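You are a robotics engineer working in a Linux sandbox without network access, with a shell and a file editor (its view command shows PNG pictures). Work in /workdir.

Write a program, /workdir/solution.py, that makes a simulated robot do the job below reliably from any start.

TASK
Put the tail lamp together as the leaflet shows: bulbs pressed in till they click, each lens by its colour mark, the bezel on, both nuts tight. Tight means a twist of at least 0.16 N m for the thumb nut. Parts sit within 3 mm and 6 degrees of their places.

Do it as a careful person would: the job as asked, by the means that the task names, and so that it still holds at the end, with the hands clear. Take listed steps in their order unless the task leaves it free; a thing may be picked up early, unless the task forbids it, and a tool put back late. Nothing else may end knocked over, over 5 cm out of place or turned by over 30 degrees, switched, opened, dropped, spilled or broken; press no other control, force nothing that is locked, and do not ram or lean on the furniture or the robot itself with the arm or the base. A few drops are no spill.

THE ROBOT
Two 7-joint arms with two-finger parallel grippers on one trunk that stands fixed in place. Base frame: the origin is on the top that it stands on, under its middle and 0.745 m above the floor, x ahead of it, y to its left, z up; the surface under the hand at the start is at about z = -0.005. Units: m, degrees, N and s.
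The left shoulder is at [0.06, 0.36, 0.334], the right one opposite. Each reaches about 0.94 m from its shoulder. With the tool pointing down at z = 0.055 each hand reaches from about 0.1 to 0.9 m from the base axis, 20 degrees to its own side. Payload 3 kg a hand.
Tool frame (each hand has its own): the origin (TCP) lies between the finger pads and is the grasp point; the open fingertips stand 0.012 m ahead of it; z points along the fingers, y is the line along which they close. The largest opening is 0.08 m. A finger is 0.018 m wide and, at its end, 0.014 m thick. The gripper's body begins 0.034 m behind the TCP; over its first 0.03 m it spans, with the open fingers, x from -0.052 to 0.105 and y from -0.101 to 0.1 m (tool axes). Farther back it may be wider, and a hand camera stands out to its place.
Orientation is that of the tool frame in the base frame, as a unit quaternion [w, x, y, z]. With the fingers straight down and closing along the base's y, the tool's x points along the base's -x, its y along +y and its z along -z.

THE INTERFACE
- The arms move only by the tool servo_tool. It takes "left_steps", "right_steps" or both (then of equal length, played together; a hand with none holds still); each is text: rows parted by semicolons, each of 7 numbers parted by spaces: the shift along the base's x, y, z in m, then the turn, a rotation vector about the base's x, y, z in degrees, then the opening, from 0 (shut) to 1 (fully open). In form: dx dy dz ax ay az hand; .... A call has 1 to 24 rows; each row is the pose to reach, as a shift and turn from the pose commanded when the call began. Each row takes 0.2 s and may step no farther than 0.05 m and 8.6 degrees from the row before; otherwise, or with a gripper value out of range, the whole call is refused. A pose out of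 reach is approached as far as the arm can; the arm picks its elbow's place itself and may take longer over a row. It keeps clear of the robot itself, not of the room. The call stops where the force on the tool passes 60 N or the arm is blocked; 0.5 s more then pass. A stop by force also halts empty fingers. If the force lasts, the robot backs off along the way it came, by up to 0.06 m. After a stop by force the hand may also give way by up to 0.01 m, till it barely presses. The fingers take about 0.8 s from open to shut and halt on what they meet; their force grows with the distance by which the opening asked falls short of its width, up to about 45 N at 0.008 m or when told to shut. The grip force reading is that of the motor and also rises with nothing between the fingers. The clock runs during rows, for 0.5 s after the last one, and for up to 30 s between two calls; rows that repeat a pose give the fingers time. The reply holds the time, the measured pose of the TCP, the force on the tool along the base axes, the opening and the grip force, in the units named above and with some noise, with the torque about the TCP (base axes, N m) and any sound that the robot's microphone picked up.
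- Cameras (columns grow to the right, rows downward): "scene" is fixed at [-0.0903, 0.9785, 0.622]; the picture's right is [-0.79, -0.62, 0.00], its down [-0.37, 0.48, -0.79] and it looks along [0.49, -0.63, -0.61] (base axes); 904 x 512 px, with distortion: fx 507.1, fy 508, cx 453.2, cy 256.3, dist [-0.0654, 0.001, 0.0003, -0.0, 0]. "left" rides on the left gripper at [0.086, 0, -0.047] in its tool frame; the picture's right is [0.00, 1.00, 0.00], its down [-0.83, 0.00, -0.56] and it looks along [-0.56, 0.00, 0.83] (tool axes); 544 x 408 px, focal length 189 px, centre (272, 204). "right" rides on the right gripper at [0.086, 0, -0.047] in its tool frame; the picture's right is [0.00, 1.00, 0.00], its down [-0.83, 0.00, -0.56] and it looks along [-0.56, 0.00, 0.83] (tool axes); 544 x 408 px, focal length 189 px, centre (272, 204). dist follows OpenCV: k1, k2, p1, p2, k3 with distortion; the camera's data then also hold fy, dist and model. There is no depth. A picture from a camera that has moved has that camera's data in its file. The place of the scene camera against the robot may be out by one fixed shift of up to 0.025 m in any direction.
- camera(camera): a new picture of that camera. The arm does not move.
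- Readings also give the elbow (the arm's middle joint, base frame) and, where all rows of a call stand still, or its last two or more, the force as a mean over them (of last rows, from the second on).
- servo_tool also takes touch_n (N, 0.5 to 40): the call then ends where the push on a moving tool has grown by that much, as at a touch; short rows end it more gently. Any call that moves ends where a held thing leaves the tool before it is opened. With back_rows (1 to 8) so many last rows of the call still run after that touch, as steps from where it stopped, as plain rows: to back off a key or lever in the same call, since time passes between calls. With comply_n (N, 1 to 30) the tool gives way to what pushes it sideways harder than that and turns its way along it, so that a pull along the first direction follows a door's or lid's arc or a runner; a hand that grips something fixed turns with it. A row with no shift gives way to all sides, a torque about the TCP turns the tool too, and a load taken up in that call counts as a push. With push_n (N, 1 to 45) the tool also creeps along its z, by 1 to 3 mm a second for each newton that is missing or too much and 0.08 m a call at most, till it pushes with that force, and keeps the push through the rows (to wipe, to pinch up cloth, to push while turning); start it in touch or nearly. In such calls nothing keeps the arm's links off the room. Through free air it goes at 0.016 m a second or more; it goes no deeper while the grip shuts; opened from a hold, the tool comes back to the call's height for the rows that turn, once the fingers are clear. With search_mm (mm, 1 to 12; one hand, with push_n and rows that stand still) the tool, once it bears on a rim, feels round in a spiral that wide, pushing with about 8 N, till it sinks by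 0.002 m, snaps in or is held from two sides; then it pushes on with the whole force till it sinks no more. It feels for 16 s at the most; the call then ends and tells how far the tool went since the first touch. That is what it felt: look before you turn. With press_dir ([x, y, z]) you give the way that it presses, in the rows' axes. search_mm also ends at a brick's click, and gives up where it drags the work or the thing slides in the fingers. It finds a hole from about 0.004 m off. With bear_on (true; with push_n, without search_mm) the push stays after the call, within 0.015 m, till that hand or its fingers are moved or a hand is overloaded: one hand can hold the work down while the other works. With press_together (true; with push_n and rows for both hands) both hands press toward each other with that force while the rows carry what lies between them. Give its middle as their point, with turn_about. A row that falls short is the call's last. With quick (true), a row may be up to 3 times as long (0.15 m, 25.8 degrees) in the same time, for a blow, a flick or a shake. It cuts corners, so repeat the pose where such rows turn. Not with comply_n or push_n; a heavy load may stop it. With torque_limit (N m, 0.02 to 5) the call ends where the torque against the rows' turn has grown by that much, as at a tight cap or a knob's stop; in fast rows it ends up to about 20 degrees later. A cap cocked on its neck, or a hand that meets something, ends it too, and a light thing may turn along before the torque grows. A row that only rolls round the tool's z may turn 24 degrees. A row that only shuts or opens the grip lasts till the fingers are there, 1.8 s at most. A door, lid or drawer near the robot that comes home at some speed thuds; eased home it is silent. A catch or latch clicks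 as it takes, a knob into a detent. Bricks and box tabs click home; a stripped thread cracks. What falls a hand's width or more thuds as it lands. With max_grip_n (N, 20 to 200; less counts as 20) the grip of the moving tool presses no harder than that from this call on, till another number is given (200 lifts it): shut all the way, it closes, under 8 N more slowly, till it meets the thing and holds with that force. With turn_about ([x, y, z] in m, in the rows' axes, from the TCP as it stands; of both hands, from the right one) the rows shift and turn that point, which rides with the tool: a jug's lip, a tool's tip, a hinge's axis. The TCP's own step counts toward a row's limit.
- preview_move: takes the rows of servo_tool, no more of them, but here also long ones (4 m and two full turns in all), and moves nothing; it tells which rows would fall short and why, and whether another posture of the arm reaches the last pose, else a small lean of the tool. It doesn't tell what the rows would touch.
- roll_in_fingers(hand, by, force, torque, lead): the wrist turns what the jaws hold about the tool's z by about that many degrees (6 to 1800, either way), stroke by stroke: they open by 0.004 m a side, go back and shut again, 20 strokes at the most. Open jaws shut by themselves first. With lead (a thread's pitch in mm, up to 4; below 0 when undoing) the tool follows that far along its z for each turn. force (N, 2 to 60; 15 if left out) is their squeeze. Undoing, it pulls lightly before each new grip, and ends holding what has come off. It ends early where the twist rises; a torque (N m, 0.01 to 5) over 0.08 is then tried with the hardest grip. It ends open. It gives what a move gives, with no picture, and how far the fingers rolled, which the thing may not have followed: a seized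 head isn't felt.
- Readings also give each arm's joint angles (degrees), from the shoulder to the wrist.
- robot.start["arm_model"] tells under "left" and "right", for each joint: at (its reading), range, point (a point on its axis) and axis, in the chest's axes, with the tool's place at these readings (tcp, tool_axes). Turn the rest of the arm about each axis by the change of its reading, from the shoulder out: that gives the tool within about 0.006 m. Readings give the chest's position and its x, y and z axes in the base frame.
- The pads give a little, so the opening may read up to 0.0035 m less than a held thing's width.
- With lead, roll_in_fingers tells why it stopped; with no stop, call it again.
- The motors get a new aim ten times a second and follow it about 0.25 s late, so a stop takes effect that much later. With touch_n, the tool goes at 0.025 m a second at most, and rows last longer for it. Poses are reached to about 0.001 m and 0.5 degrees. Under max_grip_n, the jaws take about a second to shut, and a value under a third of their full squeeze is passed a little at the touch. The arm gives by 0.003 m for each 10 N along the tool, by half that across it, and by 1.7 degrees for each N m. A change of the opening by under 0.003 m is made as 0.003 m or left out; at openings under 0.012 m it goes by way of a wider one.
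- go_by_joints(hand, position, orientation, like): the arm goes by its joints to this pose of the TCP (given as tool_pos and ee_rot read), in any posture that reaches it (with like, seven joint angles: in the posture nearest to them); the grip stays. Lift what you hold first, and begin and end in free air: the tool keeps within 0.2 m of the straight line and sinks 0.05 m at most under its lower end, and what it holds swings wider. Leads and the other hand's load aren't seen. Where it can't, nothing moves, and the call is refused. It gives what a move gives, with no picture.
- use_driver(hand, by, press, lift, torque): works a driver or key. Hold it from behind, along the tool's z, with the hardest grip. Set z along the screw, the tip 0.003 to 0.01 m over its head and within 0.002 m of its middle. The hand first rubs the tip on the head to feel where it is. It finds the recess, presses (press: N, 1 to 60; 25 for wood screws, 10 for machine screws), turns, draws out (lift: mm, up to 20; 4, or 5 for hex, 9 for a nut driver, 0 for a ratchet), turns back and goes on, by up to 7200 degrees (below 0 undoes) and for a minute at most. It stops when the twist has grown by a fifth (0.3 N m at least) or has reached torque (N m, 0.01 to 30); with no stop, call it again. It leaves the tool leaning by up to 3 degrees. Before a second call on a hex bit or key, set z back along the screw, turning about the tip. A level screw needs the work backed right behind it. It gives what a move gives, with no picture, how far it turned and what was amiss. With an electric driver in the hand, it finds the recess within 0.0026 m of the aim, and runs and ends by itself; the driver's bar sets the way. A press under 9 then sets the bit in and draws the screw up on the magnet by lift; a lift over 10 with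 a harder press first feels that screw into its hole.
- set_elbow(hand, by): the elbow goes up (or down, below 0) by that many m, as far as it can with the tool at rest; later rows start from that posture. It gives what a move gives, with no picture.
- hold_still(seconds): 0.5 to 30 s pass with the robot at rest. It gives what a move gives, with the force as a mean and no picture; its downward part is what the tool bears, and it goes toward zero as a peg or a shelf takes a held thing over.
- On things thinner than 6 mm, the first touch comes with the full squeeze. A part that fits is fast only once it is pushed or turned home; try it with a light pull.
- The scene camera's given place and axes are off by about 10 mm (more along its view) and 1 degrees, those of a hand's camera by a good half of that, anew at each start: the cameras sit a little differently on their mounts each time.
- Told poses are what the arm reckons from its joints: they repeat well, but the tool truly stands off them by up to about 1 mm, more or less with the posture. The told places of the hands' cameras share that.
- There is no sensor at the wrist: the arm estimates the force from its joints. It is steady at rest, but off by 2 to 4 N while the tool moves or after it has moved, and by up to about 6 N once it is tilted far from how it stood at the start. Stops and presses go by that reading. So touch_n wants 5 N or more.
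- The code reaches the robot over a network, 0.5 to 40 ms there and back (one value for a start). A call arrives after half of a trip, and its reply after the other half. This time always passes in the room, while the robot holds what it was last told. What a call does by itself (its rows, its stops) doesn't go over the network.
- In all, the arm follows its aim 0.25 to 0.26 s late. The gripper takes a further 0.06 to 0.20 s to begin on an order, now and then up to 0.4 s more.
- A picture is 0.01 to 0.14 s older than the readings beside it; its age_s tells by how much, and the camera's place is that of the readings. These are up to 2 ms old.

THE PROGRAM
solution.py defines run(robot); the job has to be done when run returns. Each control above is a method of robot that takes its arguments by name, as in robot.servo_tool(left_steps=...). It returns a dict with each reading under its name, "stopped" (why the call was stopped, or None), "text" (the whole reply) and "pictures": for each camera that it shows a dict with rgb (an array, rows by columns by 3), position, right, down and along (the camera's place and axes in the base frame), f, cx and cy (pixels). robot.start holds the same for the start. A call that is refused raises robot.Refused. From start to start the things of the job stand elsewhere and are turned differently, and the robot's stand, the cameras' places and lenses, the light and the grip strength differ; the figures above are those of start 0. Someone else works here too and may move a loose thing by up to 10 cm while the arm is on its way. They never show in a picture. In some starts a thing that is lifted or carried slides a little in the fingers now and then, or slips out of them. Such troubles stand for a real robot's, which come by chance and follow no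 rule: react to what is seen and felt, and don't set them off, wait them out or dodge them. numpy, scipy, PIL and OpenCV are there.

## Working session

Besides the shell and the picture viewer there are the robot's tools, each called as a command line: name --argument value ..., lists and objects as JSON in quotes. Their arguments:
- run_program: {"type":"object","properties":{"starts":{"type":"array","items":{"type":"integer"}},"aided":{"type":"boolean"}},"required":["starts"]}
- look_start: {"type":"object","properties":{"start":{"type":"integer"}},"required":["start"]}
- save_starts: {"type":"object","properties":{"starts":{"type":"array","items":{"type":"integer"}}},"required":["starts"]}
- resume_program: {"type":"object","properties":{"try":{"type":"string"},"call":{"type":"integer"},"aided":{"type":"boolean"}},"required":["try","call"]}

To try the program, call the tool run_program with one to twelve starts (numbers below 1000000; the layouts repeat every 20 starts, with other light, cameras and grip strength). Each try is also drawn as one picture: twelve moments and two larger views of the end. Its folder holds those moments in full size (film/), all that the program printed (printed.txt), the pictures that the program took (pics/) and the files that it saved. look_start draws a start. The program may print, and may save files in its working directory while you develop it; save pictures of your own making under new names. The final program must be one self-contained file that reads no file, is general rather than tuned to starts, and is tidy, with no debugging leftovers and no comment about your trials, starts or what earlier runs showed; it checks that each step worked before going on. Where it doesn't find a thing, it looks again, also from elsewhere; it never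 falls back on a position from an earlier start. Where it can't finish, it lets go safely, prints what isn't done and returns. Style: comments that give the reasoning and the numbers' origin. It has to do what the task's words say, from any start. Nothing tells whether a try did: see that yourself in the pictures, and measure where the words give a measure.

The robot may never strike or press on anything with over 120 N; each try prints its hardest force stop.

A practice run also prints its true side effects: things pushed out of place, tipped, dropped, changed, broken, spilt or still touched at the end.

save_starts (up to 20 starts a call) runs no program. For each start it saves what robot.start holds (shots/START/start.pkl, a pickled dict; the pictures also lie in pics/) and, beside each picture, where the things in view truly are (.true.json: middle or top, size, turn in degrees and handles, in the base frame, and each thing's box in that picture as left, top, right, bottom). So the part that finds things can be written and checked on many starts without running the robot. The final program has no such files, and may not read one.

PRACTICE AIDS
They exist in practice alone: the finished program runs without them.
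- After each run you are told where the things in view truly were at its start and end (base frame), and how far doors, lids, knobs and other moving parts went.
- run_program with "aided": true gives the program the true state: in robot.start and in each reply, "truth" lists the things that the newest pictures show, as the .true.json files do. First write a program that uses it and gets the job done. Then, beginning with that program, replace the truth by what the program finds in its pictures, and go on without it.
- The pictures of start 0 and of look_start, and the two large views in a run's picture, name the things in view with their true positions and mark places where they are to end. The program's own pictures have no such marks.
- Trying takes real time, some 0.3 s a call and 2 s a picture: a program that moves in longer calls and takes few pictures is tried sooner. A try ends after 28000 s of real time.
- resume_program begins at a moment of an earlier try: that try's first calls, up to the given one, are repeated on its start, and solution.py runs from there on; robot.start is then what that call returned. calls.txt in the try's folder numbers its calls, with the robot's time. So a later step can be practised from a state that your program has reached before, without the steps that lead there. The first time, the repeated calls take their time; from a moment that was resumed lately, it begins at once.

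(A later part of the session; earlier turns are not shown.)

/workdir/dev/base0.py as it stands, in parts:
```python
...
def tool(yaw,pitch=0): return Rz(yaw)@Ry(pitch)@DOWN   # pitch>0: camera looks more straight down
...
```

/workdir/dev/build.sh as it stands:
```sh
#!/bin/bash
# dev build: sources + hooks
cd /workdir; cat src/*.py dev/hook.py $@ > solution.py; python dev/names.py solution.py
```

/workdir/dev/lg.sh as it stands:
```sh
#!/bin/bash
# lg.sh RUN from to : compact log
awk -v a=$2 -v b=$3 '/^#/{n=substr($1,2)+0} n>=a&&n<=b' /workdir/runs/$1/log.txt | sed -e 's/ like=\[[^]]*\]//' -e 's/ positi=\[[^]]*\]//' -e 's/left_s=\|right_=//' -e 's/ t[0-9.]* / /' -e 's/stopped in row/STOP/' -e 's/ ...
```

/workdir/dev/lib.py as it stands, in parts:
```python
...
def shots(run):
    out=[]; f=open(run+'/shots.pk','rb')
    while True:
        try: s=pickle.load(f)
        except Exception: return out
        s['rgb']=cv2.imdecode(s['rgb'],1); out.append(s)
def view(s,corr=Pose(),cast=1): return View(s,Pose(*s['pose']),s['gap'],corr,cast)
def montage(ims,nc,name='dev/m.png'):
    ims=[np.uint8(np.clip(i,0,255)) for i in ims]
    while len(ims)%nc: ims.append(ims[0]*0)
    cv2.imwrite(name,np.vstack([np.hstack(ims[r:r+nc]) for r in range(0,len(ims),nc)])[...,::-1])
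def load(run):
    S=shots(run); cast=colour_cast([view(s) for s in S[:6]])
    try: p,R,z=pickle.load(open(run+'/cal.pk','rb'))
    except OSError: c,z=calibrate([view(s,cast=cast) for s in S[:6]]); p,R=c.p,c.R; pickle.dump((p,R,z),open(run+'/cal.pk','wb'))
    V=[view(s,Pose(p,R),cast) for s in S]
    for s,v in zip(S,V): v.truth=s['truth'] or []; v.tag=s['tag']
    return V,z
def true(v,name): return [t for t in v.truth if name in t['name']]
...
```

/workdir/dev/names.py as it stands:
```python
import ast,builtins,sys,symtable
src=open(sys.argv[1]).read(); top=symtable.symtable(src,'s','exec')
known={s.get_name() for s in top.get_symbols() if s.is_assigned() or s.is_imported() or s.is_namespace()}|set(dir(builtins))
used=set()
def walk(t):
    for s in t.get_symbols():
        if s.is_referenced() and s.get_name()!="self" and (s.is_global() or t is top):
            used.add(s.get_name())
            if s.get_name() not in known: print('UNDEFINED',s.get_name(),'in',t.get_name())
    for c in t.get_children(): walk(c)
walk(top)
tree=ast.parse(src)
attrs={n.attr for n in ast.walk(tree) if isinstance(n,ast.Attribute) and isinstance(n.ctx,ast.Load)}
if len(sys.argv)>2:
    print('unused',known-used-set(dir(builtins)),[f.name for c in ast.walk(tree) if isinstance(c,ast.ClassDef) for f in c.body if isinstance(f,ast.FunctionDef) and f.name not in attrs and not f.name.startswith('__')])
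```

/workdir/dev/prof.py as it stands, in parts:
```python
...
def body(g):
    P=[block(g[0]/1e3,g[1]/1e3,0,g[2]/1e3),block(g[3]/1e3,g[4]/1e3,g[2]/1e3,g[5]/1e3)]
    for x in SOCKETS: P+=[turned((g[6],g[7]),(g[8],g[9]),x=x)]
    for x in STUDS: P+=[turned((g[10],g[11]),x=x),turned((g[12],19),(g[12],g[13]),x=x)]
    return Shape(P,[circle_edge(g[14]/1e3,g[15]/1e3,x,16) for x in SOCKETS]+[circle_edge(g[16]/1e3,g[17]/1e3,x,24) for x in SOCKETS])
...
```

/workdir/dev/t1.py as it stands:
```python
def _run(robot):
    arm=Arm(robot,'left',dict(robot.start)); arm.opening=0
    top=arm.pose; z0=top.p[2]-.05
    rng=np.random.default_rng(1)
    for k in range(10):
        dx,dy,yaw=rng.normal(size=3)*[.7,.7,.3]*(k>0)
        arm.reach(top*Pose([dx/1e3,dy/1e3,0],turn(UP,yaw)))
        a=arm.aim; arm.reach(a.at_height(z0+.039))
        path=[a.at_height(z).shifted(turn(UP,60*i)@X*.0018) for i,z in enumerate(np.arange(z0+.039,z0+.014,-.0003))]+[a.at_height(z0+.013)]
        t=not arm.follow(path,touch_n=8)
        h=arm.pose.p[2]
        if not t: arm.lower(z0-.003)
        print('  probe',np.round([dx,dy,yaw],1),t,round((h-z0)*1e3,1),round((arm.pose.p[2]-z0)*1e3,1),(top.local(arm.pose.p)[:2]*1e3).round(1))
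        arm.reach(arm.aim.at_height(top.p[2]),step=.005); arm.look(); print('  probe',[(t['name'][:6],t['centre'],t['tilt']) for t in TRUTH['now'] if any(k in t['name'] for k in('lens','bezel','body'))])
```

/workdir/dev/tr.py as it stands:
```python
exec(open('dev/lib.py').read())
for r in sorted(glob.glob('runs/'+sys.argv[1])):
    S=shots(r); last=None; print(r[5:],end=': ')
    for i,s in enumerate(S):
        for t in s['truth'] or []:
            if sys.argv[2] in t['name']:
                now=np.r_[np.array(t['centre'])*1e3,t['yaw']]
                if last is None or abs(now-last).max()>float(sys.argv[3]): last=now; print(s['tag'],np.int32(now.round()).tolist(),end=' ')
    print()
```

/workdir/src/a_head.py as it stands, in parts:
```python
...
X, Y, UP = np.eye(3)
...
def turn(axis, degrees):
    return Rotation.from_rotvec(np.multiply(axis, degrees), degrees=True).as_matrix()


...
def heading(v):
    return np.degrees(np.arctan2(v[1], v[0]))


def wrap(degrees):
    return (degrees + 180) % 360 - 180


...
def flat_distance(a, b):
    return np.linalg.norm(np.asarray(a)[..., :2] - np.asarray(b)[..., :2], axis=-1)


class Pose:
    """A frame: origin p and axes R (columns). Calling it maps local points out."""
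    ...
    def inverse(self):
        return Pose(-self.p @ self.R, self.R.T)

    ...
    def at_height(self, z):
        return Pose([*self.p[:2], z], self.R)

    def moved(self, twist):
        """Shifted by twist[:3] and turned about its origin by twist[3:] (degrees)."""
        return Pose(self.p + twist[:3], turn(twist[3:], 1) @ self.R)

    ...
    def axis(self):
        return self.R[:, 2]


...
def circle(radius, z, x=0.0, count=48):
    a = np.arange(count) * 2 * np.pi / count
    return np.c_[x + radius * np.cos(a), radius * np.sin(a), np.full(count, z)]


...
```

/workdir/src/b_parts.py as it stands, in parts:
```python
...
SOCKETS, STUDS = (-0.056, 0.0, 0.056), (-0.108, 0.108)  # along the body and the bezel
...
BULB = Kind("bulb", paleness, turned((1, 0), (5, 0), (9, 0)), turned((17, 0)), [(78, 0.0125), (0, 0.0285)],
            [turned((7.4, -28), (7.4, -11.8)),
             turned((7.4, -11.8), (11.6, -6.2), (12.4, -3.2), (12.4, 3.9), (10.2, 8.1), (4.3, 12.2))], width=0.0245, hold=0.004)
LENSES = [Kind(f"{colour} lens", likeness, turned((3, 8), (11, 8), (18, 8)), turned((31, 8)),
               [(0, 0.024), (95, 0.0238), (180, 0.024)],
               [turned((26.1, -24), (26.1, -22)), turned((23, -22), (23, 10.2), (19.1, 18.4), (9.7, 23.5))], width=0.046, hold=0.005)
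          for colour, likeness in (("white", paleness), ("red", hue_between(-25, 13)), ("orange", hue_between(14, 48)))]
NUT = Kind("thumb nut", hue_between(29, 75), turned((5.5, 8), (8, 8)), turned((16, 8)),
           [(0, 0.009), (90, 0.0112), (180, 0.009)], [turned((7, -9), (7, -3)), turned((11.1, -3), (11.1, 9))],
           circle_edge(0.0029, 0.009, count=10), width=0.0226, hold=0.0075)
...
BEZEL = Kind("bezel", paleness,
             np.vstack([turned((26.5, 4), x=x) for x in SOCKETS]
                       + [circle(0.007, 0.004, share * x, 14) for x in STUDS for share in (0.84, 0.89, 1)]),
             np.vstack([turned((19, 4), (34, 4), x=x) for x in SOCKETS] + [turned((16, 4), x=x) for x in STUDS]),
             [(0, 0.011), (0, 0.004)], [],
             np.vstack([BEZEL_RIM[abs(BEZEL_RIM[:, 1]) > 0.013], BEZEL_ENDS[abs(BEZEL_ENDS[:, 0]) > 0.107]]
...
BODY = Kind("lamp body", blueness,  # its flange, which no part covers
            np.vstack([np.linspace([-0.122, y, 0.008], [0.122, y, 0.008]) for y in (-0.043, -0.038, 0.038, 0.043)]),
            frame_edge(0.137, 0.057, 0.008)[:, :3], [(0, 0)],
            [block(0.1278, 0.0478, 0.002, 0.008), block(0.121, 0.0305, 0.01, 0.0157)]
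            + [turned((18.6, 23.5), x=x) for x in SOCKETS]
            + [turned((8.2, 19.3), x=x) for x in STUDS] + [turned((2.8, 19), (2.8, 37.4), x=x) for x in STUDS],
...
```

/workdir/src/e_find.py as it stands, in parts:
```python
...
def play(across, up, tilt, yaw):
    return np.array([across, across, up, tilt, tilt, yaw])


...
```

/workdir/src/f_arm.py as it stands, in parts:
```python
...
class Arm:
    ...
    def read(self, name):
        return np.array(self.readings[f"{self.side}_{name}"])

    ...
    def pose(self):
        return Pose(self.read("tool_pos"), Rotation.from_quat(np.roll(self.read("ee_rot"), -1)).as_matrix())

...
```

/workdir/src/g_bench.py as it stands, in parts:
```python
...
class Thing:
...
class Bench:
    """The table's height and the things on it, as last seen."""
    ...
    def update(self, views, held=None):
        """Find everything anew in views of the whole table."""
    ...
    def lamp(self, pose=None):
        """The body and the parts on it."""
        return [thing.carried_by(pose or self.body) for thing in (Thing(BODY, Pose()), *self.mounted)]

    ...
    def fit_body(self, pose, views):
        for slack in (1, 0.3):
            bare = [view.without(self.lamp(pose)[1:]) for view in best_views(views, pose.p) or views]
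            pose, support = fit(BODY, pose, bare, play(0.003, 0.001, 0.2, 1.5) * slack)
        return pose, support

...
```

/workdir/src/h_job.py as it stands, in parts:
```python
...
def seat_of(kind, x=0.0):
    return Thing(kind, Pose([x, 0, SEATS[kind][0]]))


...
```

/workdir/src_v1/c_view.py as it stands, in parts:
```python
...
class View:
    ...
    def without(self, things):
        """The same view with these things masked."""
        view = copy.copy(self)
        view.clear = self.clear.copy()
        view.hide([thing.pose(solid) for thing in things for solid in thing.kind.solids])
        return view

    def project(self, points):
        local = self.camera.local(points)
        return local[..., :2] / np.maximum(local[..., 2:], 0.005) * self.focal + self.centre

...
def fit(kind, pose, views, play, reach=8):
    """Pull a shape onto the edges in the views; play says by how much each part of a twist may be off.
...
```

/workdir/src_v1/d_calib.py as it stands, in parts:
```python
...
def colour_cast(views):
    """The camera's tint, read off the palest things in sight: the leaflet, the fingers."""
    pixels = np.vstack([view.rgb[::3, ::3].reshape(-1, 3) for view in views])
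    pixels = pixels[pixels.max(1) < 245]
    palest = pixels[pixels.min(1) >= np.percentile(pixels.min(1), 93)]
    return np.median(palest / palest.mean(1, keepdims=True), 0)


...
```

resume_program --try "runs/025_start7" --call 477 --aided true

```text
start 7: the program ran to its end; ended at 852 s after 80 calls; force stops 0; side effects: lamp bezel is still touched; picture: runs/027_start7/film.png
truly, at the start (base frame, m): lamp body middle [0.311, 0.12, 0.015], turned 166.0 degrees; orange lens middle [0.45, 0.356, 0.023], turned -96.0 degrees; red lens middle [0.467, 0.525, 0.023], turned -96.0 degrees; white lens middle [0.468, 0.44, 0.023], turned -96.0 degrees; chrome bezel middle [0.308, -0.194, 0.011], turned -4.0 degrees; pearl bulb middle [0.351, 0.531, 0.011], turned -61.0 degrees; pearl bulb middle [0.405, 0.489, 0.011], turned -71.0 degrees; pearl bulb middle [0.294, 0.408, 0.011], turned -119.0 degrees; thumb nut middle [0.354, 0.353, 0.009], turned -96.0 degrees; black parts tray middle [0.418, 0.445, 0.003], turned -96.0 degrees; tail lamp leaflet middle [0.616, 0.037, 0.128], turned -101.0 degrees
truly, at the end (base frame, m): lamp body middle [0.312, 0.119, 0.015], turned 166.0 degrees; orange lens middle [0.366, 0.106, 0.035], turned -151.0 degrees; red lens middle [0.312, 0.119, 0.035], turned -174.0 degrees; white lens middle [0.257, 0.133, 0.035], turned 13.0 degrees; chrome bezel middle [0.312, 0.118, 0.066], turned 166.0 degrees; thumb nut middle [0.354, 0.353, 0.009], turned -96.0 degrees; tail lamp leaflet middle [0.616, 0.037, 0.128], turned -101.0 degrees; red t-shirt middle [0.296, -0.461, 0.024], its own corners (two of the hem, then the upper outer ends) [[0.317, -0.474, 0.001], [0.289, -0.457, 0.052], [0.196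, -0.45, 0.001], [0.392, -0.467, 0.001]], the middle of its top edge [0.214, -0.366, 0.003], 23% lying open; black parts tray middle [0.306, -0.223, 0.003], turned -94.0 degrees; black parts tray middle [0.419, 0.445, 0.003], turned -96.0 degrees; shallow basket middle [0.299, -0.448, 0.021], turned -6.0 degrees
calls 80 shots 10 cpu 1
```

```bash
cd /workdir && grep probe runs/027_start7/log.txt
```

```text
  probe [0. 0. 0.] False 13.2 0.7 [-0.5 -0.6]
  probe [('lamp b', [0.311, 0.12, 0.015], 0), ('orange', [0.365, 0.106, 0.035], 0), ('red le', [0.311, 0.12, 0.035], 0), ('white ', [0.256, 0.134, 0.035], 0), ('chrome', [0.31, 0.12, 0.069], 0)]
  probe [-0.9  0.6  0.1] True 32.1 32.1 [-1.6  0. ]
  probe [('lamp b', [0.311, 0.12, 0.015], 0), ('orange', [0.365, 0.107, 0.035], 0), ('red le', [0.311, 0.12, 0.035], 0), ('white ', [0.257, 0.134, 0.035], 0), ('chrome', [0.314, 0.12, 0.066], 0)]
  probe [-0.4  0.4  0.1] True 32.2 32.2 [-1.4  1.2]
  probe [('lamp b', [0.311, 0.12, 0.015], 0), ('orange', [0.365, 0.107, 0.035], 0), ('red le', [0.311, 0.121, 0.035], 0), ('white ', [0.257, 0.134, 0.035], 0), ('chrome', [0.312, 0.123, 0.068], 1)]
  probe [0.2 0.  0.2] True 31.8 31.8 [0.3 0.7]
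  probe [('lamp b', [0.311, 0.12, 0.015], 0), ('orange', [0.365, 0.107, 0.035], 0), ('red le', [0.311, 0.121, 0.035], 0), ('white ', [0.256, 0.134, 0.035], 0), ('chrome', [0.309, 0.121, 0.066], 0)]
  probe [-0.5 -0.1 -0.1] True 31.1 31.1 [-0.3 -0.4]
  probe [('lamp b', [0.311, 0.12, 0.015], 0), ('orange', [0.365, 0.107, 0.035], 0), ('red le', [0.311, 0.12, 0.035], 0), ('white ', [0.257, 0.134, 0.035], 0), ('chrome', [0.312, 0.12, 0.069], 0)]
  probe [ 0.4  0.  -0.1] False 13.3 0.6 [-0.9 -0.1]
  probe [('lamp b', [0.311, 0.12, 0.015], 0), ('orange', [0.365, 0.107, 0.035], 0), ('red le', [0.311, 0.121, 0.035], 0), ('white ', [0.257, 0.134, 0.035], 0), ('chrome', [0.311, 0.121, 0.069], 0)]
  probe [-0.5 -0.2  0. ] False 13.2 0.5 [-1.6 -0. ]
  probe [('lamp b', [0.312, 0.12, 0.015], 0), ('orange', [0.366, 0.107, 0.035], 0), ('red le', [0.312, 0.12, 0.035], 0), ('white ', [0.257, 0.134, 0.035], 0), ('chrome', [0.311, 0.121, 0.069], 0)]
  probe [-0.2  0.9  0.3] True 31.0 31.0 [-1.7  1.6]
  probe [('lamp b', [0.312, 0.12, 0.015], 0), ('orange', [0.366, 0.107, 0.035], 0), ('red le', [0.312, 0.121, 0.035], 0), ('white ', [0.258, 0.134, 0.035], 0), ('chrome', [0.313, 0.121, 0.069], 1)]
  probe [-1.9 -1.3 -0.1] False 13.8 0.7 [-2.4 -1.3]
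  probe [('lamp b', [0.312, 0.119, 0.015], 0), ('orange', [0.366, 0.105, 0.035], 0), ('red le', [0.312, 0.119, 0.035], 0), ('white ', [0.258, 0.133, 0.035], 0), ('chrome', [0.312, 0.119, 0.069], 0)]
  probe [-0.3  0.1  0.1] True 31.2 31.2 [-1.3 -1.7]
  probe [('lamp b', [0.312, 0.119, 0.015], 0), ('orange', [0.366, 0.106, 0.035], 0), ('red le', [0.312, 0.119, 0.035], 0), ('white ', [0.257, 0.133, 0.035], 0), ('chrome', [0.312, 0.118, 0.066], 0)]
```

```bash
cd /workdir && sed -i 's/X\*.0018/X*.0012/; s/touch_n=8/touch_n=20/; s/range(10)/range(14)/' dev/t1.py && sed -i "s/print('  probe',\[(t.*/print('  tilt',[(t['name'][:6],t['centre'],t['tilt']) for t in TRUTH['now'] if any(k in t['name'] for k in('bezel','body'))])/" dev/t1.py && dev/build.sh dev/t1.py
```

```text
(no output)
```

resume_program --try "runs/025_start7" --call 477 --aided true

```text
start 7: the program ran to its end; ended at 1018 s after 132 calls; force stops 0; side effects: lamp bezel is still touched; picture: runs/028_start7/film.png
truly, at the start (base frame, m): lamp body middle [0.311, 0.12, 0.015], turned 166.0 degrees; orange lens middle [0.45, 0.356, 0.023], turned -96.0 degrees; red lens middle [0.467, 0.525, 0.023], turned -96.0 degrees; white lens middle [0.468, 0.44, 0.023], turned -96.0 degrees; chrome bezel middle [0.308, -0.194, 0.011], turned -4.0 degrees; pearl bulb middle [0.351, 0.531, 0.011], turned -61.0 degrees; pearl bulb middle [0.405, 0.489, 0.011], turned -71.0 degrees; pearl bulb middle [0.294, 0.408, 0.011], turned -119.0 degrees; thumb nut middle [0.354, 0.353, 0.009], turned -96.0 degrees; black parts tray middle [0.418, 0.445, 0.003], turned -96.0 degrees; tail lamp leaflet middle [0.616, 0.037, 0.128], turned -101.0 degrees
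truly, at the end (base frame, m): lamp body middle [0.309, 0.12, 0.015], turned 166.0 degrees; orange lens middle [0.363, 0.107, 0.035], turned -146.0 degrees; red lens middle [0.309, 0.12, 0.035], turned -159.0 degrees; white lens middle [0.255, 0.134, 0.035], turned 28.0 degrees; chrome bezel middle [0.309, 0.12, 0.07], turned 166.0 degrees; thumb nut middle [0.354, 0.353, 0.009], turned -96.0 degrees; tail lamp leaflet middle [0.616, 0.037, 0.128], turned -101.0 degrees; red t-shirt middle [0.296, -0.461, 0.024], its own corners (two of the hem, then the upper outer ends) [[0.317, -0.474, 0.001], [0.289, -0.457, 0.052], [0.196, -0.45, 0.001], [0.392, -0.467, 0.001]], the middle of its top edge [0.214, -0.366, 0.003], 23% lying open; black parts tray middle [0.306, -0.223, 0.003], turned -94.0 degrees; black parts tray middle [0.419, 0.445, 0.003], turned -96.0 degrees; shallow basket middle [0.299, -0.448, 0.021], turned -6.0 degrees
calls 132 shots 14 cpu 1
```

resume_program --try "runs/025_start9" --call 501 --aided true

```text
start 9: the program ran to its end; ended at 1078 s after 140 calls; force stops 0; side effects: lamp bezel is still touched; picture: runs/029_start9/film.png
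truly, at the start (base frame, m): lamp body middle [0.312, 0.223, 0.015], turned 44.0 degrees; orange lens middle [0.314, 0.548, 0.024], turned -82.0 degrees; red lens middle [0.291, 0.716, 0.024], turned -82.0 degrees; white lens middle [0.312, 0.633, 0.024], turned -82.0 degrees; chrome bezel middle [0.323, -0.033, 0.011], turned 11.0 degrees; pearl bulb middle [0.207, 0.688, 0.012], turned 7.0 degrees; pearl bulb middle [0.204, 0.649, 0.021], turned -82.0 degrees; pearl bulb middle [0.245, 0.599, 0.012], turned 115.0 degrees; thumb nut middle [0.243, 0.457, 0.005], turned -6.0 degrees; thumb nut middle [0.318, -0.11, 0.009], turned -79.0 degrees; tail lamp leaflet middle [0.577, 0.242, 0.129], turned -80.0 degrees; black parts tray middle [0.263, 0.626, 0.003], turned -82.0 degrees; black parts tray middle [0.329, -0.062, 0.003], turned -79.0 degrees; picking tray middle [0.188, 0.616, -0.144], turned -83.0 degrees
truly, at the end (base frame, m): lamp body middle [0.302, 0.222, 0.015], turned 49.0 degrees; orange lens middle [0.265, 0.18, 0.036], turned -72.0 degrees; red lens middle [0.301, 0.222, 0.036], turned -74.0 degrees; white lens middle [0.338, 0.264, 0.036], turned -85.0 degrees; chrome bezel middle [0.302, 0.222, 0.076], turned -131.0 degrees; thumb nut middle [0.243, 0.457, 0.005], turned -6.0 degrees; thumb nut middle [0.318, -0.11, 0.009], turned -79.0 degrees; black parts tray middle [0.329, -0.062, 0.003], turned -79.0 degrees; tail lamp leaflet middle [0.684, 0.268, 0.129], turned -108.0 degrees; black parts tray middle [0.263, 0.626, 0.003], turned -82.0 degrees; red t-shirt middle [0.366, -0.297, 0.025], its own corners (two of the hem, then the upper outer ends) [[0.388, -0.305, 0.002], [0.358, -0.295, 0.053], [0.266, -0.309, 0.001], [0.46, -0.282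, 0.001]], the middle of its top edge [0.263, -0.224, 0.004], 23% lying open
calls 140 shots 14 cpu 1
```

```bash
cd /workdir && for r in runs/028_* runs/029_*; do echo $r; grep -E "probe|tilt" $r/log.txt | paste - - ; done
```

```text
runs/028_start7
  probe [0. 0. 0.] False 12.8 0.7 [-0.2 -0.7]	  tilt [('lamp b', [0.311, 0.12, 0.015], 0), ('chrome', [0.31, 0.12, 0.068], 0)]
  probe [-0.9  0.6  0.1] False 13.0 0.9 [-1.2  0.2]	  tilt [('lamp b', [0.311, 0.12, 0.015], 0), ('chrome', [0.311, 0.12, 0.068], 0)]
  probe [-0.4  0.4  0.1] False 13.4 0.6 [-0.7 -0.3]	  tilt [('lamp b', [0.311, 0.12, 0.015], 0), ('chrome', [0.311, 0.121, 0.068], 0)]
  probe [0.2 0.  0.2] False 13.3 0.6 [-0.1 -0.3]	  tilt [('lamp b', [0.311, 0.12, 0.015], 0), ('chrome', [0.31, 0.12, 0.068], 0)]
  probe [-0.5 -0.1 -0.1] False 12.7 0.9 [-1.  -0.9]	  tilt [('lamp b', [0.311, 0.12, 0.015], 0), ('chrome', [0.311, 0.119, 0.068], 0)]
  probe [ 0.4  0.  -0.1] False 12.9 0.9 [-0.3 -0.2]	  tilt [('lamp b', [0.308, 0.121, 0.015], 0), ('chrome', [0.311, 0.12, 0.068], 13)]
  probe [-0.5 -0.2  0. ] True 30.8 30.8 [-0.4 -0.6]	  tilt [('lamp b', [0.309, 0.121, 0.015], 0), ('chrome', [0.309, 0.12, 0.069], 0)]
  probe [-0.2  0.9  0.3] False 12.9 0.5 [0.2 1. ]	  tilt [('lamp b', [0.31, 0.121, 0.015], 0), ('chrome', [0.309, 0.122, 0.07], 0)]
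  probe [-1.9 -1.3 -0.1] True 30.9 30.9 [-0.8 -0.5]	  tilt [('lamp b', [0.31, 0.121, 0.015], 0), ('chrome', [0.31, 0.12, 0.069], 0)]
  probe [-0.3  0.1  0.1] False 13.0 0.7 [-0.3 -0.2]	  tilt [('lamp b', [0.31, 0.121, 0.015], 0), ('chrome', [0.309, 0.121, 0.069], 1)]
  probe [ 1.5 -0.8 -0.1] False 13.3 0.9 [ 1.5 -1.1]	  tilt [('lamp b', [0.309, 0.121, 0.015], 0), ('chrome', [0.308, 0.12, 0.069], 1)]
  probe [1.4 0.5 0.2] False 12.6 0.7 [1. 0.]	  tilt [('lamp b', [0.309, 0.121, 0.015], 0), ('chrome', [0.308, 0.121, 0.07], 0)]
  probe [-0.4 -1.2  0.1] True 30.6 30.6 [ 0.1 -1.4]	  tilt [('lamp b', [0.309, 0.121, 0.015], 0), ('chrome', [0.309, 0.12, 0.069], 1)]
  probe [ 0.1 -0.9 -0.2] False 13.1 0.6 [-0.  -0.8]	  tilt [('lamp b', [0.309, 0.12, 0.015], 0), ('chrome', [0.309, 0.12, 0.07], 0)]
runs/029_start9
  probe [0. 0. 0.] False 13.6 0.9 [-0.2  0.2]	  tilt [('lamp b', [0.302, 0.222, 0.015], 0), ('chrome', [0.302, 0.222, 0.068], 0)]
  probe [-0.9  0.6  0.1] False 13.2 0.9 [-0.7  0.6]	  tilt [('lamp b', [0.302, 0.222, 0.015], 0), ('chrome', [0.302, 0.223, 0.068], 0)]
  probe [-0.4  0.4  0.1] False 13.1 0.7 [-0.4  0.9]	  tilt [('lamp b', [0.302, 0.222, 0.015], 0), ('chrome', [0.301, 0.223, 0.069], 0)]
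  probe [0.2 0.  0.2] False 12.8 0.7 [ 0.1 -0.2]	  tilt [('lamp b', [0.302, 0.222, 0.015], 0), ('chrome', [0.301, 0.222, 0.068], 0)]
  probe [-0.5 -0.1 -0.1] False 13.1 0.7 [-1.2 -0.1]	  tilt [('lamp b', [0.302, 0.222, 0.015], 0), ('chrome', [0.302, 0.222, 0.068], 0)]
  probe [ 0.4  0.  -0.1] False 12.9 0.9 [0.1 0.2]	  tilt [('lamp b', [0.302, 0.222, 0.015], 0), ('chrome', [0.301, 0.222, 0.068], 0)]
  probe [-0.5 -0.2  0. ] False 13.1 1.0 [-0.8 -0.2]	  tilt [('lamp b', [0.302, 0.222, 0.015], 0), ('chrome', [0.302, 0.222, 0.068], 0)]
  probe [-0.2  0.9  0.3] False 13.4 0.8 [-0.5  0.6]	  tilt [('lamp b', [0.302, 0.222, 0.015], 0), ('chrome', [0.301, 0.223, 0.069], 2)]
  probe [-1.9 -1.3 -0.1] False 20.0 20.3 [-1.5 -1. ]	  tilt [('lamp b', [0.302, 0.222, 0.015], 0), ('chrome', [0.304, 0.223, 0.075], 13)]
  probe [-0.3  0.1  0.1] False 16.0 15.9 [-0.2  0.1]	  tilt [('lamp b', [0.302, 0.222, 0.015], 0), ('chrome', [0.302, 0.222, 0.076], 11)]
  probe [ 1.5 -0.8 -0.1] False 15.9 15.8 [ 0.4 -0.1]	  tilt [('lamp b', [0.302, 0.222, 0.015], 0), ('chrome', [0.302, 0.221, 0.076], 11)]
  probe [1.4 0.5 0.2] False 15.7 15.7 [0.6 0.4]	  tilt [('lamp b', [0.302, 0.222, 0.015], 0), ('chrome', [0.3, 0.221, 0.076], 11)]
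  probe [-0.4 -1.2  0.1] False 15.7 15.7 [-0.2 -0.3]	  tilt [('lamp b', [0.302, 0.222, 0.015], 0), ('chrome', [0.303, 0.222, 0.076], 11)]
  probe [ 0.1 -0.9 -0.2] False 15.9 15.9 [-0.1  0.1]	  tilt [('lamp b', [0.302, 0.222, 0.015], 0), ('chrome', [0.302, 0.222, 0.076], 11)]
```

```bash
cd /workdir && python dev/tr.py '02[45]*' leaflet 2
```

```text
024_start0: #9 [557, 289, 128, -89] 
024_start1: #9 [575, 305, 124, -81] 
024_start2: #9 [571, 201, 128, -84] 
024_start3: #9 [582, 240, 131, -83] 
025_start10: #9 [612, 219, 123, -92] 
025_start4: #12 [603, 68, 125, -90] 
025_start6: #12 [610, 100, 127, -88] 
025_start7: #12 [616, 37, 128, -101] 
025_start8: #9 [579, 293, 123, -87] 
025_start9: #9 [577, 242, 129, -80] #312 [698, 270, 129, -108] #319 [684, 268, 129, -108] 
```

```bash
cd /workdir && dev/lg.sh 025_start9 296 322 220; python dev/tr.py '025_start9' orange 2; python dev/tr.py '025_start9' 'body' 2;  cat > dev/x.py <<'E'
exec(open('dev/lib.py').read())
S=shots('runs/025_start9')
for i,s in enumerate(S):
    if 270<int(s['tag'][1:])<335: print(i,s['tag'],[(t['centre'],t['yaw'],t['tilt']) for t in s['truth'] if 'leaflet' in t['name']])
E
python dev/x.py
```

```text
#296 l 1x[0 0 0 -0 0 0 0.5] -> [0.3381 0.2644 0.1123] F[0.9 -1.6 1.7] Tz0.06 g0.04/0.0 q[-28 16 55 145 150 -28 -79]  
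#298 shot 41
  body 0.72 [-0.2 -0.5  0.   0.   0.1 -0.1]
  filled 0.78 0.89 [1.2 0.2 0.1] 0.1
    truth pearl bulb [0.339, 0.264, 0.033] err [-0.1 -0.3 -0.8] tilt 0 0.1 yaw 59.0 48.5
== orange lens
#299 l 1x[0 0 0 0 0 0 0.7] max_gr=200 -> [0.3381 0.2644 0.1122] F[0.8 -1.5 1.6] Tz0.04 g0.056/0.1 q[-28 16 55 145 150 -28 -79]  
#300 l 2x[-0.0283 0.0097 0.0075 0 0 0 0.7] -> [0.3107 0.2744 0.1196] F[-1.2 -0.6 -0.6] Tz-0.02 g0.056/0.1 q[-36 11 62 150 158 -26 -86]  
#301 go_by l -> [0.1925 0.5899 0.1197] F[0.1 -0.5 -1.2] Tz0.02 g0.056/0.1 q[-105 9 49 149 165 -26 -94]  
#302 go_by l -> [0.1574 0.6489 0.1168] F[-0.1 -0.7 -0.2] Tz0.01 g0.056/0.0 q[-98 6 42 152 142 -19 -89]  
#303 go_by l -> [0.1527 0.6989 0.1239] F[-0.5 -1.8 -2.1] Tz0.1 g0.056/0.0 q[-91 4 34 155 117 -12 -79]  
#304 go_by l -> [0.171 0.7309 0.1346] F[0.5 0.6 -0.2] Tz0.14 g0.056/0.1 q[-86 1 29 157 94 -6 -74]  
#305 go_by l -> [0.1984 0.7378 0.1399] F[-1.4 -1.4 -1.5] Tz0.09 g0.056/0.0 q[-86 -1 28 160 70 1 -65]  
#306 go_by l -> [0.2232 0.7205 0.1395] F[-1.7 -1.1 -1.2] Tz0.19 g0.056/0.1 q[-73 -4 15 163 47 7 -59]  
#307 go_by l -> [0.2341 0.6879 0.1323] F[-0.2 -1.2 -0.4] Tz0.13 g0.056/0.0 q[-65 -6 6 165 23 14 -52]  
#308 go_by l -> [0.2271 0.6499 0.1228] F[-3.0 0.8 -1.0] Tz-0.04 g0.056/0.1 q[-60 -9 0 168 0 21 -45]  
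#309 go_by l -> [0.3937 0.3863 0.1247] F[-1.5 0.1 -0.5] Tz-0.01 g0.056/0.0 q[-6 -9 2 168 1 22 -166]  
#310 l 9x[0.2649 0.0209 -0.01 0 0 0 0.7] -> [0.6589 0.408 0.115] F[-0.9 1.0 -0.9] Tz0.11 g0.056/0.0 q[-4 27 -1 116 1 38 -165]  
#312 shot 42
  follow 0.17 [-2.4 -0.9  0. ]
Setback: the orange lens is not where it was.
#313 l 9x[-0.2649 -0.0209 0.01 0 0 0 0.7] -> [0.3936 0.3865 0.1245] F[-0.5 -0.3 -0.5] Tz0.1 g0.056/0.1 q[-5 -9 0 168 0 21 -165]  
#314 go_by l -> [0.2262 0.7017 0.2404] F[0.3 0.7 0.2] Tz-0.09 g0.056/0.0 q[-62 -7 -1 138 -2 73 -3]  
#316 shot 43
#317 go_by l -> [0.3927 0.5442 0.2401] F[-1.9 1.6 -1.6] Tz0.16 g0.056/0.0 q[-30 -7 2 138 -1 73 -3]  
#319 shot 44
#320 go_by l -> [0.408 0.3234 0.2397] F[-1.9 1.2 0.2] Tz0.03 g0.056/0.0 q[3 -8 4 140 -1 78 -3]  
#322 shot 45
025_start9: #6 [314, 548, 24, -82] #358 [265, 180, 105, -24] #361 [264, 179, 83, -24] #368 [265, 180, 36, -24] 
025_start9: #6 [312, 223, 15, 44] #49 [302, 223, 15, 49] 
39 #283 [([0.577, 0.242, 0.129], -80.0, 0)]
40 #286 [([0.577, 0.242, 0.129], -80.0, 0)]
41 #298 [([0.577, 0.242, 0.129], -80.0, 0)]
42 #312 [([0.698, 0.27, 0.129], -108.0, 6)]
43 #316 []
44 #319 [([0.684, 0.268, 0.129], -108.0, 0)]
45 #322 [([0.684, 0.268, 0.129], -108.0, 0)]
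46 #325 [([0.684, 0.268, 0.129], -108.0, 0)]
47 #328 []
48 #331 [([0.684, 0.268, 0.129], -108.0, 0)]
```

```bash
cd /workdir && grep -E "sight orange" runs/025_start9/log.txt; cat > dev/x.py <<'E'
exec(open('dev/lib.py').read())
V,z=load('runs/025_start9')
I=[i for i,v in enumerate(V) if 221<int(v.tag[1:])<262 and v.tool.p[2]>.2]
print(I)
b=Bench(z); b.update([V[i] for i in I])
print(b.leaflet.pose.p,heading(b.leaflet.pose.R[:,0]))
ims=[]
for v in b.views[1:5]:
    im=v.rgb*(0.5+0.5*v.clear[...,None]); im=np.ascontiguousarray(im); cv2.circle(im,np.int32(v.project(np.array([.6589,.408,.024]))),14,(255,0,255),1); ims.append(im)
montage(ims,2)
E
python dev/x.py | grep -v -E "sight (bulb|ring|thumb|bezel)"
```

```text
  sight orange lens [(0.73, [0.3142, 0.5481, 0.0244], 0)]
  sight orange lens [(0.72, [0.3143, 0.5482, 0.0244], 0), (0.71, [0.6554, 0.4126, 0.0233], 95)]
  sight orange lens [(0.69, [0.6562, 0.4147, 0.0202], 95), (0.69, [0.3141, 0.5483, 0.0244], 0)]
  sight orange lens [(0.69, [0.3143, 0.5479, 0.0244], 0)]
[30, 31, 32, 33, 34, 35, 38]
marks [5.12 4.57 4.52 5.46 5.12 6.61 4.37 4.37 4.4  4.6  4.4  4.6 ] support 0.68
  sight white lens [(0.84, [0.3124, 0.6345, 0.0244], 0)]
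  sight red lens [(0.67, [0.2909, 0.7172, 0.0244], 0)]
  sight orange lens [(0.67, [0.3141, 0.5483, 0.0244], 0), (0.65, [0.6567, 0.4163, 0.0202], 95)]
[ 0.483  0.225 -0.003] 9.988633292808005
```

View /workdir/dev/m.png

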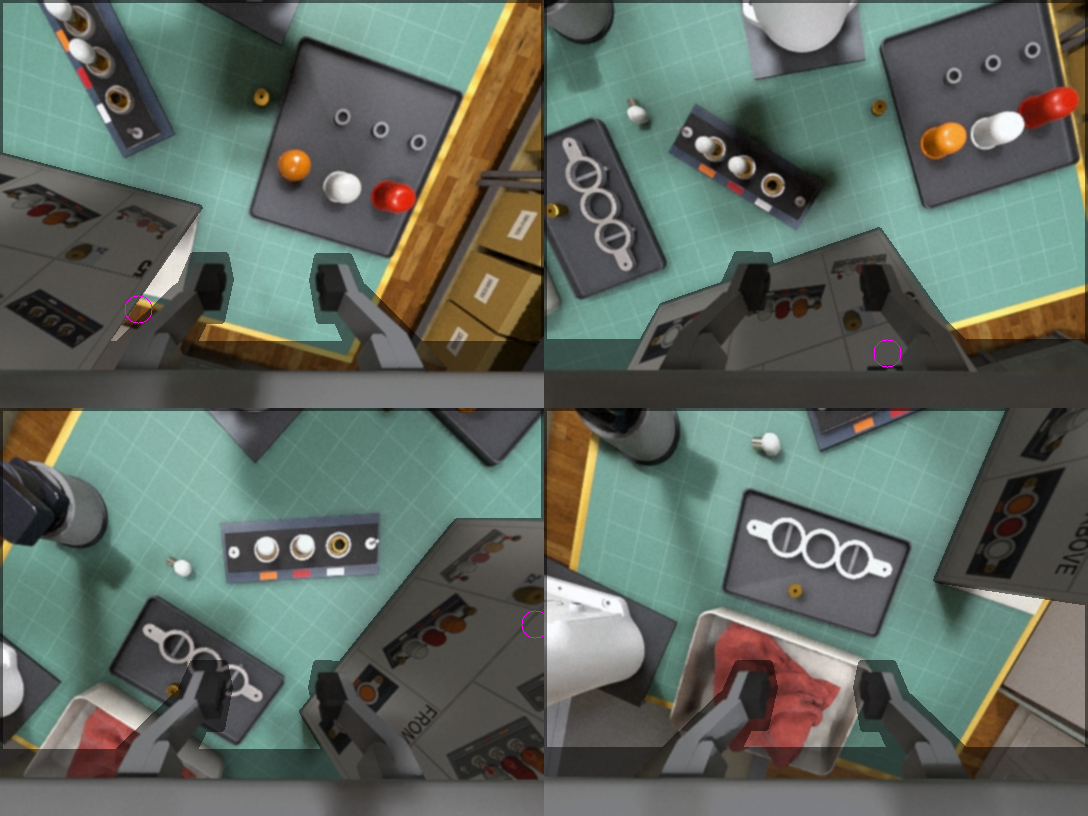

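```bash
cd /workdir && for r in 025_start6 025_start8 025_start10 025_start4 025_start7 025_start9; do echo $r; awk '/== thumb/{f=1} f' runs/$r/log.txt | grep -E "^  (held|body|short)|truth|shot" | sed -n '5,16p' | cut -c1-130; done
```

```text
025_start6
  held 0.76 [ 0.8 -0.2  7.5] [-0.4  0.1]
    truth thumb nut [0.231, 0.062, 0.107] err [0.3 0.4 0. ] tilt 0 0.4 yaw -158.0 -63.0
  body 0.87 [ 0.5  1.  -0.4  0.  -0.   0.1]
    truth lamp body [0.306, 0.14, 0.014] err [ 0.   1.7 -1.5] tilt 0 0.1 yaw 46.0 46.1
#466 shot 62
  held 0.78 [1.2 0.  7.3] [-0.5  0.1]
    truth thumb nut [0.232, 0.064, 0.048] err [-0.7 -0.6  0.3] tilt 0 0.1 yaw -158.0 -62.7
  body 0.88 [ 2.5  2.1 -0.1  0.   0.  -0.1]
    truth lamp body [0.306, 0.14, 0.014] err [ 2.5  3.8 -1.5] tilt 0 0.2 yaw 46.0 46.0
  short 6 11.6 off [ 0.3 -0.3]
  short 12 11.5 off [ 0.3 -0.1]
  short search 6.5 off [4.2 0.1]
025_start8
  held 0.76 [ 0.4 -0.   7.2] [-0.1  0.1]
    truth thumb nut [0.381, 0.25, 0.107] err [0.3 0.7 0.2] tilt 0 0.2 yaw -46.0 38.4
  body 0.87 [ 0.   0.3  0.3  0.   0.  -0. ]
    truth lamp body [0.33, 0.345, 0.01] err [ 0.6  0.5 -0.4] tilt 0 0.2 yaw 118.0 118.0
#492 shot 50
  held 0.8 [ 0.4 -0.2  7. ] [-0.3  0. ]
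    truth thumb nut [0.382, 0.249, 0.044] err [-0.5  1.5  0.9] tilt 0 0.3 yaw -46.0 38.4
  body 0.95 [-0.  -0.1 -0.2  0.  -0.   0.1]
    truth lamp body [0.33, 0.345, 0.01] err [ 0.6  0.4 -0.6] tilt 0 0.1 yaw 118.0 118.0
  short 6 11.8 off [-0.6  1. ]
  short 12 11.8 off [-0.5  1.1]
  short search 6.6 off [ 2. -1.]
025_start10
  held 0.75 [ 0.7 -0.1  9.5] [-0.1 -0. ]
    truth thumb nut [0.377, 0.396, 0.105] err [-0.5  0.3  0.1] tilt 0 0.1 yaw -64.0 23.8
  body 0.89 [-0.  -0.3 -0.2  0.1 -0.1 -0.2]
    truth lamp body [0.398, 0.291, 0.01] err [ 0.4 -0.9 -0.7] tilt 0 0.2 yaw -78.0 -78.3
#522 shot 83
  held 0.76 [ 1.  -0.2  9.5] [-0.4 -0. ]
    truth thumb nut [0.377, 0.395, 0.044] err [-0.5  1.   0.5] tilt 0 0.4 yaw -64.0 23.8
  body 0.77 [ 0.4 -0.5  0.   0.1  0.   0.2]
    truth lamp body [0.398, 0.291, 0.01] err [ 0.8 -1.4 -0.7] tilt 0 0.2 yaw -78.0 -78.1
  short 6 12.1 off [-0.9  0.3]
  short 12 12.0 off [-0.7  0.7]
  short search 6.8 off [ 2.  -0.2]
025_start4
  held 0.81 [1.  0.2 7.5] [-0.5  0. ]
    truth thumb nut [0.255, 0.091, 0.108] err [ 0.4  0.4 -0. ] tilt 0 0.5 yaw -107.0 -16.8
  body 0.82 [ 0.1  0.1 -0.4 -0.  -0.   0.2]
    truth lamp body [0.323, 0.175, 0.012] err [-0.3  0.4 -1.5] tilt 0 0.4 yaw 52.0 51.7
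#402 shot 55
  held 0.85 [ 1.1 -0.2  7.4] [-0.8  0. ]
    truth thumb nut [0.255, 0.09, 0.046] err [ 0.4  0.5 -0.2] tilt 0 0.3 yaw -107.0 -16.4
  body 0.88 [-0.1 -0.   0.4 -0.  -0.1 -0.3]
    truth lamp body [0.323, 0.175, 0.012] err [-0.4  0.3 -1.1] tilt 0 0.4 yaw 52.0 51.5
  short 6 6.3 off [ 0.2 -0.1]
025_start7
  held 0.81 [-0.1  0.2  7.7] [-0.6 -0.1]
    truth thumb nut [0.416, 0.093, 0.106] err [-0.5 -0.3  1.5] tilt 0 0.3 yaw 140.0 -124.1
  body 0.9 [ 0.2 -0.   0.3 -0.   0.1 -0.2]
    truth lamp body [0.311, 0.12, 0.015] err [ 0.1 -1.  -0.4] tilt 0 0.1 yaw 166.0 165.6
#556 shot 79
  held 0.81 [-0.   0.3  7.9] [-0.9 -0.1]
    truth thumb nut [0.416, 0.093, 0.049] err [-1.  -0.7  0.2] tilt 0 0.3 yaw 140.0 -124.4
  body 0.94 [ 0.   0.2 -0.2  0.   0.   0.2]
    truth lamp body [0.311, 0.12, 0.015] err [ 0.1 -0.8 -0.6] tilt 0 0.1 yaw 166.0 165.8
  short 6 6.7 off [ 0.2 -0.1]
025_start9
  held 0.7 [-0.  -0.1  7.1] [-0.2  0.1]
    truth thumb nut [0.23, 0.141, 0.103] err [-0.7 -0.7  0.2] tilt 0 0.4 yaw 80.0 158.5
  body 0.85 [ 0.7  0.1 -0.2 -0.   0.1 -0.2]
    truth lamp body [0.301, 0.221, 0.015] err [ 0.9  0.2 -0.2] tilt 0 0.0 yaw 49.0 48.3
#666 shot 90
  held 0.73 [-0.1 -0.1  6.9] [-0.4  0.1]
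    truth thumb nut [0.23, 0.141, 0.05] err [ 0.1 -0.6  0.5] tilt 0 0.2 yaw 79.0 158.1
  body 0.82 [ 0.2  0.3  0.1 -0.   0.   0.2]
    truth lamp body [0.301, 0.221, 0.015] err [ 1.1  0.5 -0. ] tilt 0 0.0 yaw 49.0 48.5
  short 6 10.7 off [0.9 0.2]
  short 12 6.6 off [ 0.9 -0.1]
```

```bash
cd /workdir && cat > dev/lu.py <<'E'
exec(open('dev/lib.py').read())
import re,collections
res=collections.defaultdict(list)
nums=lambda s:[float(x) for x in re.findall(r'-?\d+\.?\d*',s)]
for run in sorted(glob.glob('runs/02[45]*')):
    V,z=load(run); L=open(run+'/log.txt').read().split('\n')
    b=Bench(z); out=sys.stdout; sys.stdout=open('/dev/null','w'); b.update(V[:6]); sys.stdout=out
    seats=[seat_of(BULB,x) for x in SOCKETS]+[seat_of(*l) for l in zip(b.lens_order,SOCKETS)]+[seat_of(BEZEL)]+[seat_of(NUT,x) for x in STUDS]
    looks=[(int(l.split()[2]),nums(L[i+1]),L[i+2]) for i,l in enumerate(L) if ' shot ' in l and L[i+1].startswith('  held') and L[i+3].startswith('  body')]
    for (i,h0,t0),(j,h,t) in zip(looks,looks[1:]):
        if j!=i+1 or V[j].tool.p[2]>V[i].tool.p[2]-.005 or h[0]<.5: continue
        T=true(V[j],'lamp body')[0]; yaw=T['yaw']; yaw+=180*(abs(wrap(yaw-heading(b.body.R[:,0])))>90)
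        tb=Pose(np.array(T['centre'])-[0,0,.019],turn(UP,yaw)); n=nums(t); pc=np.array(n[:3]); perr=np.array(n[3:6])/1e3; perr0=np.array(nums(t0)[3:6])/1e3
        k=min((k for k,s in enumerate(seats) if s.kind.name in t),key=lambda k:flat_distance(tb(seats[k].pose.p),pc))
        b.mounted=seats[:k]; start=tb.at_height(z).moved(np.r_[.001,-.001,0,0,0,.3])
        B=b.fit_body(start,[V[i]])[0]; A=b.fit_body(B,[V[j]])[0]; C=b.fit_body(B,[V[i],V[j]])[0]
        def tight(pose,views):
            for slack in (1,.3):
                pose,s=fit(BODY,pose,[v.without(b.lamp(pose)[1:]) for v in views],play(.003,.00005,.02,1.5)*slack)
            return pose
        def masked(v,h):
            kind=seats[k].kind; return v.without([Thing(kind,v.tool*Pose(np.array(h[1:4])/1e3,turn(Y,180)))])
        v0,v1=masked(V[i],h0),masked(V[j],h)
        B=b.fit_body(start,[v0])[0]; A=b.fit_body(B,[v1])[0]
        def loose(pose,views):
            for slack in (1,.3):
                pose,s=fit(BODY,pose,[v.without(b.lamp(pose)[1:]) for v in views],play(.003,.001,.2,1.5)*slack)
            return pose
        C=loose(B,[v0,v1]); D=tight(start,[v0]); E=tight(D,[v0,v1])
        x=V[j].tool.R[:,0]
        res[seats[k].kind.name.split()[-1]].append([(P.p-tb.p-perr)@x*1e3 for P in (A,B,C,D,E)]+[perr@x*1e3,perr0@x*1e3]+[(P.p-tb.p)@x*1e3 for P in (A,B,C,D,E)])
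    del V
for k,r in res.items():
    r=np.array(r); print(k,len(r),'\n mean',r.mean(0).round(2),'\n sd  ',r.std(0).round(2),'\n max ',abs(r).max(0).round(2))
print(np.array(res['nut']).round(1))
E
time python dev/lu.py
```

```text
bulb 30 
 mean [ 0.77  0.83  0.76  0.96  0.9  -0.92 -0.65 -0.16 -0.09 -0.16  0.03 -0.02] 
 sd   [0.63 0.72 0.67 0.69 0.65 0.51 0.54 0.48 0.59 0.56 0.55 0.5 ] 
 max  [1.88 1.98 1.97 2.02 2.   2.06 1.51 0.89 1.25 1.61 1.1  0.94]
lens 30 
 mean [ 0.36  0.38  0.37  0.48  0.48 -0.51 -0.63 -0.15 -0.13 -0.14 -0.03 -0.03] 
 sd   [0.67 0.7  0.69 0.69 0.64 0.62 0.55 0.56 0.54 0.54 0.5  0.48] 
 max  [1.79 1.68 1.75 1.88 1.89 1.7  1.61 1.24 1.14 1.1  1.1  1.04]
bezel 11 
 mean [-0.05  0.04 -0.03  0.29  0.3  -0.12 -0.01 -0.17 -0.09 -0.16  0.16  0.17] 
 sd   [0.49 0.55 0.52 0.55 0.54 0.38 0.42 0.44 0.6  0.5  0.57 0.5 ] 
 max  [0.97 1.19 1.03 1.44 1.25 0.83 0.67 0.9  1.36 1.2  1.61 1.42]
nut 15 
 mean [-1.64 -1.37 -1.43 -1.25 -1.33  1.12  0.76 -0.53 -0.25 -0.32 -0.13 -0.21] 
 sd   [1.15 0.71 0.65 0.7  0.58 0.44 0.52 1.18 0.66 0.63 0.63 0.55] 
 max  [5.39 2.59 2.41 2.39 2.18 2.02 1.73 4.48 1.43 1.42 1.23 1.14]
[[-0.4  0.1 -0.2 -0.  -0.3  1.   0.6  0.6  1.1  0.7  1.   0.7]
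 [-2.  -2.3 -2.1 -2.3 -2.1  1.4  1.2 -0.6 -0.8 -0.6 -0.9 -0.6]
 [-1.8 -1.8 -1.7 -1.8 -1.7  2.   1.6  0.3  0.2  0.3  0.2  0.4]
 [-1.8 -2.6 -2.4 -2.4 -2.2  1.2  0.8 -0.7 -1.4 -1.3 -1.2 -1. ]
 [-0.8 -0.8 -0.8 -0.5 -0.7  0.8  0.5  0.   0.  -0.   0.2  0.1]
 [-0.6 -0.5 -0.5 -0.3 -0.5  0.8  1.1  0.2  0.3  0.3  0.5  0.3]
 [-1.7 -1.3 -1.5 -1.1 -1.5  1.7  1.7  0.1  0.4  0.3  0.7  0.3]
 [-1.3 -1.4 -1.4 -1.4 -1.2  1.   0.7 -0.3 -0.4 -0.4 -0.4 -0.2]
 [-1.6 -1.6 -1.7 -1.5 -1.4  1.5  1.  -0.1 -0.1 -0.2  0.1  0.1]
 [-2.6 -2.  -2.3 -1.7 -2.   1.1  0.4 -1.5 -0.9 -1.2 -0.7 -1. ]
 [-0.8 -0.6 -0.8 -0.4 -0.8  0.6  0.6 -0.2  0.  -0.1  0.2 -0.1]
 [-5.4 -2.1 -2.3 -1.9 -2.1  0.9 -0.5 -4.5 -1.2 -1.4 -1.  -1.1]
 [-1.1 -1.2 -1.1 -1.2 -1.1  0.8  0.4 -0.3 -0.4 -0.3 -0.4 -0.3]
 [-1.4 -1.4 -1.4 -1.4 -1.4  1.6  0.5  0.1  0.1  0.1  0.2  0.1]
 [-1.5 -1.1 -1.3 -0.9 -1.1  0.4  1.  -1.1 -0.7 -0.9 -0.5 -0.8]]
real	2m43.926s
user	3m23.907s
sys	0m0.988s
```

```bash
cd /workdir && cat > dev/lu2.py <<'E'
exec(open('dev/lib.py').read())
import re,collections,os
nums=lambda s:[float(x) for x in re.findall(r'-?\d+\.?\d*',s)]
if not os.path.exists('dev/held.pk'):
    D=[]
    for run in sorted(glob.glob('runs/02[45]*')):
        S=shots(run); p,R,z=pickle.load(open(run+'/cal.pk','rb')); cast=colour_cast([view(s) for s in S[:6]]); L=open(run+'/log.txt').read().split('\n')
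        for i,l in enumerate(L):
            if ' shot ' in l and L[i+1].startswith('  held') and L[i+3].startswith('  body'):
                D.append((S[int(l.split()[2])],p,R,cast,nums(L[i+1]),L[i+2],L[i+4]))
    pickle.dump(D,open('dev/held.pk','wb'))
D=pickle.load(open('dev/held.pk','rb'))
for kind,scales in ((NUT,(1,1.01,1.02)),(BULB,(1,.99,.98)),(LENSES[1],(1,.995))):
    for sc in scales:
        k=replace(kind,pieces=[p*sc for p in kind.pieces],edges=kind.edges*[sc,sc,sc,1,1,1]); r=[]
        for s,p,R,cast,h,t,tb in D:
            if kind.name.split()[-1] not in t: continue
            v=view(s,Pose(p,R),cast); pose=v.tool*Pose(np.array(h[1:4])/1e3,turn(X,-h[5])@turn(Y,180))
            for _ in range(2): pose,sup=fit(k,pose,[v],play(0.001, 0.002, 6 if kind is BULB else 0.5, 1))
            e=(pose([0,0,-.008*(kind is BULB)])-nums(t)[:3])*1e3
            r.append([*(e@v.tool.R),sup,*np.degrees((v.tool.inverse()*pose).axis[:2])])
        r=np.array(r); print(kind.name,sc,len(r),r.mean(0).round(2),r.std(0).round(2))
E
time python dev/lu2.py
```

```text
thumb nut 1 30 [ 1.13  0.06 -0.62  0.8  -0.56 -0.03] [0.49 0.7  0.54 0.04 0.1  0.08]
thumb nut 1.01 30 [ 0.45  0.06 -0.17  0.8  -0.61 -0.03] [0.49 0.7  0.55 0.04 0.11 0.09]
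thumb nut 1.02 30 [-0.22  0.06  0.27  0.81 -0.64 -0.02] [0.49 0.71 0.56 0.04 0.12 0.09]
bulb 1 60 [-1.18 -0.17  0.16  0.85 -0.1   0.42] [0.63 0.77 0.58 0.09 1.39 2.42]
bulb 0.99 60 [-0.49 -0.18 -0.22  0.85 -0.8   0.5 ] [0.68 0.78 0.58 0.09 1.78 2.8 ]
bulb 0.98 60 [ 0.05 -0.16 -0.52  0.85 -0.94  0.18] [0.59 0.78 0.5  0.09 1.44 2.35]
red lens 1 60 [-0.55 -0.1  -0.06  0.72 -0.03  0.02] [0.63 0.62 0.67 0.05 0.12 0.13]
red lens 0.995 60 [-0.12 -0.09 -0.36  0.72 -0.05  0.02] [0.65 0.63 0.69 0.05 0.12 0.13]
real	0m14.277s
user	0m11.999s
sys	0m0.412s
```

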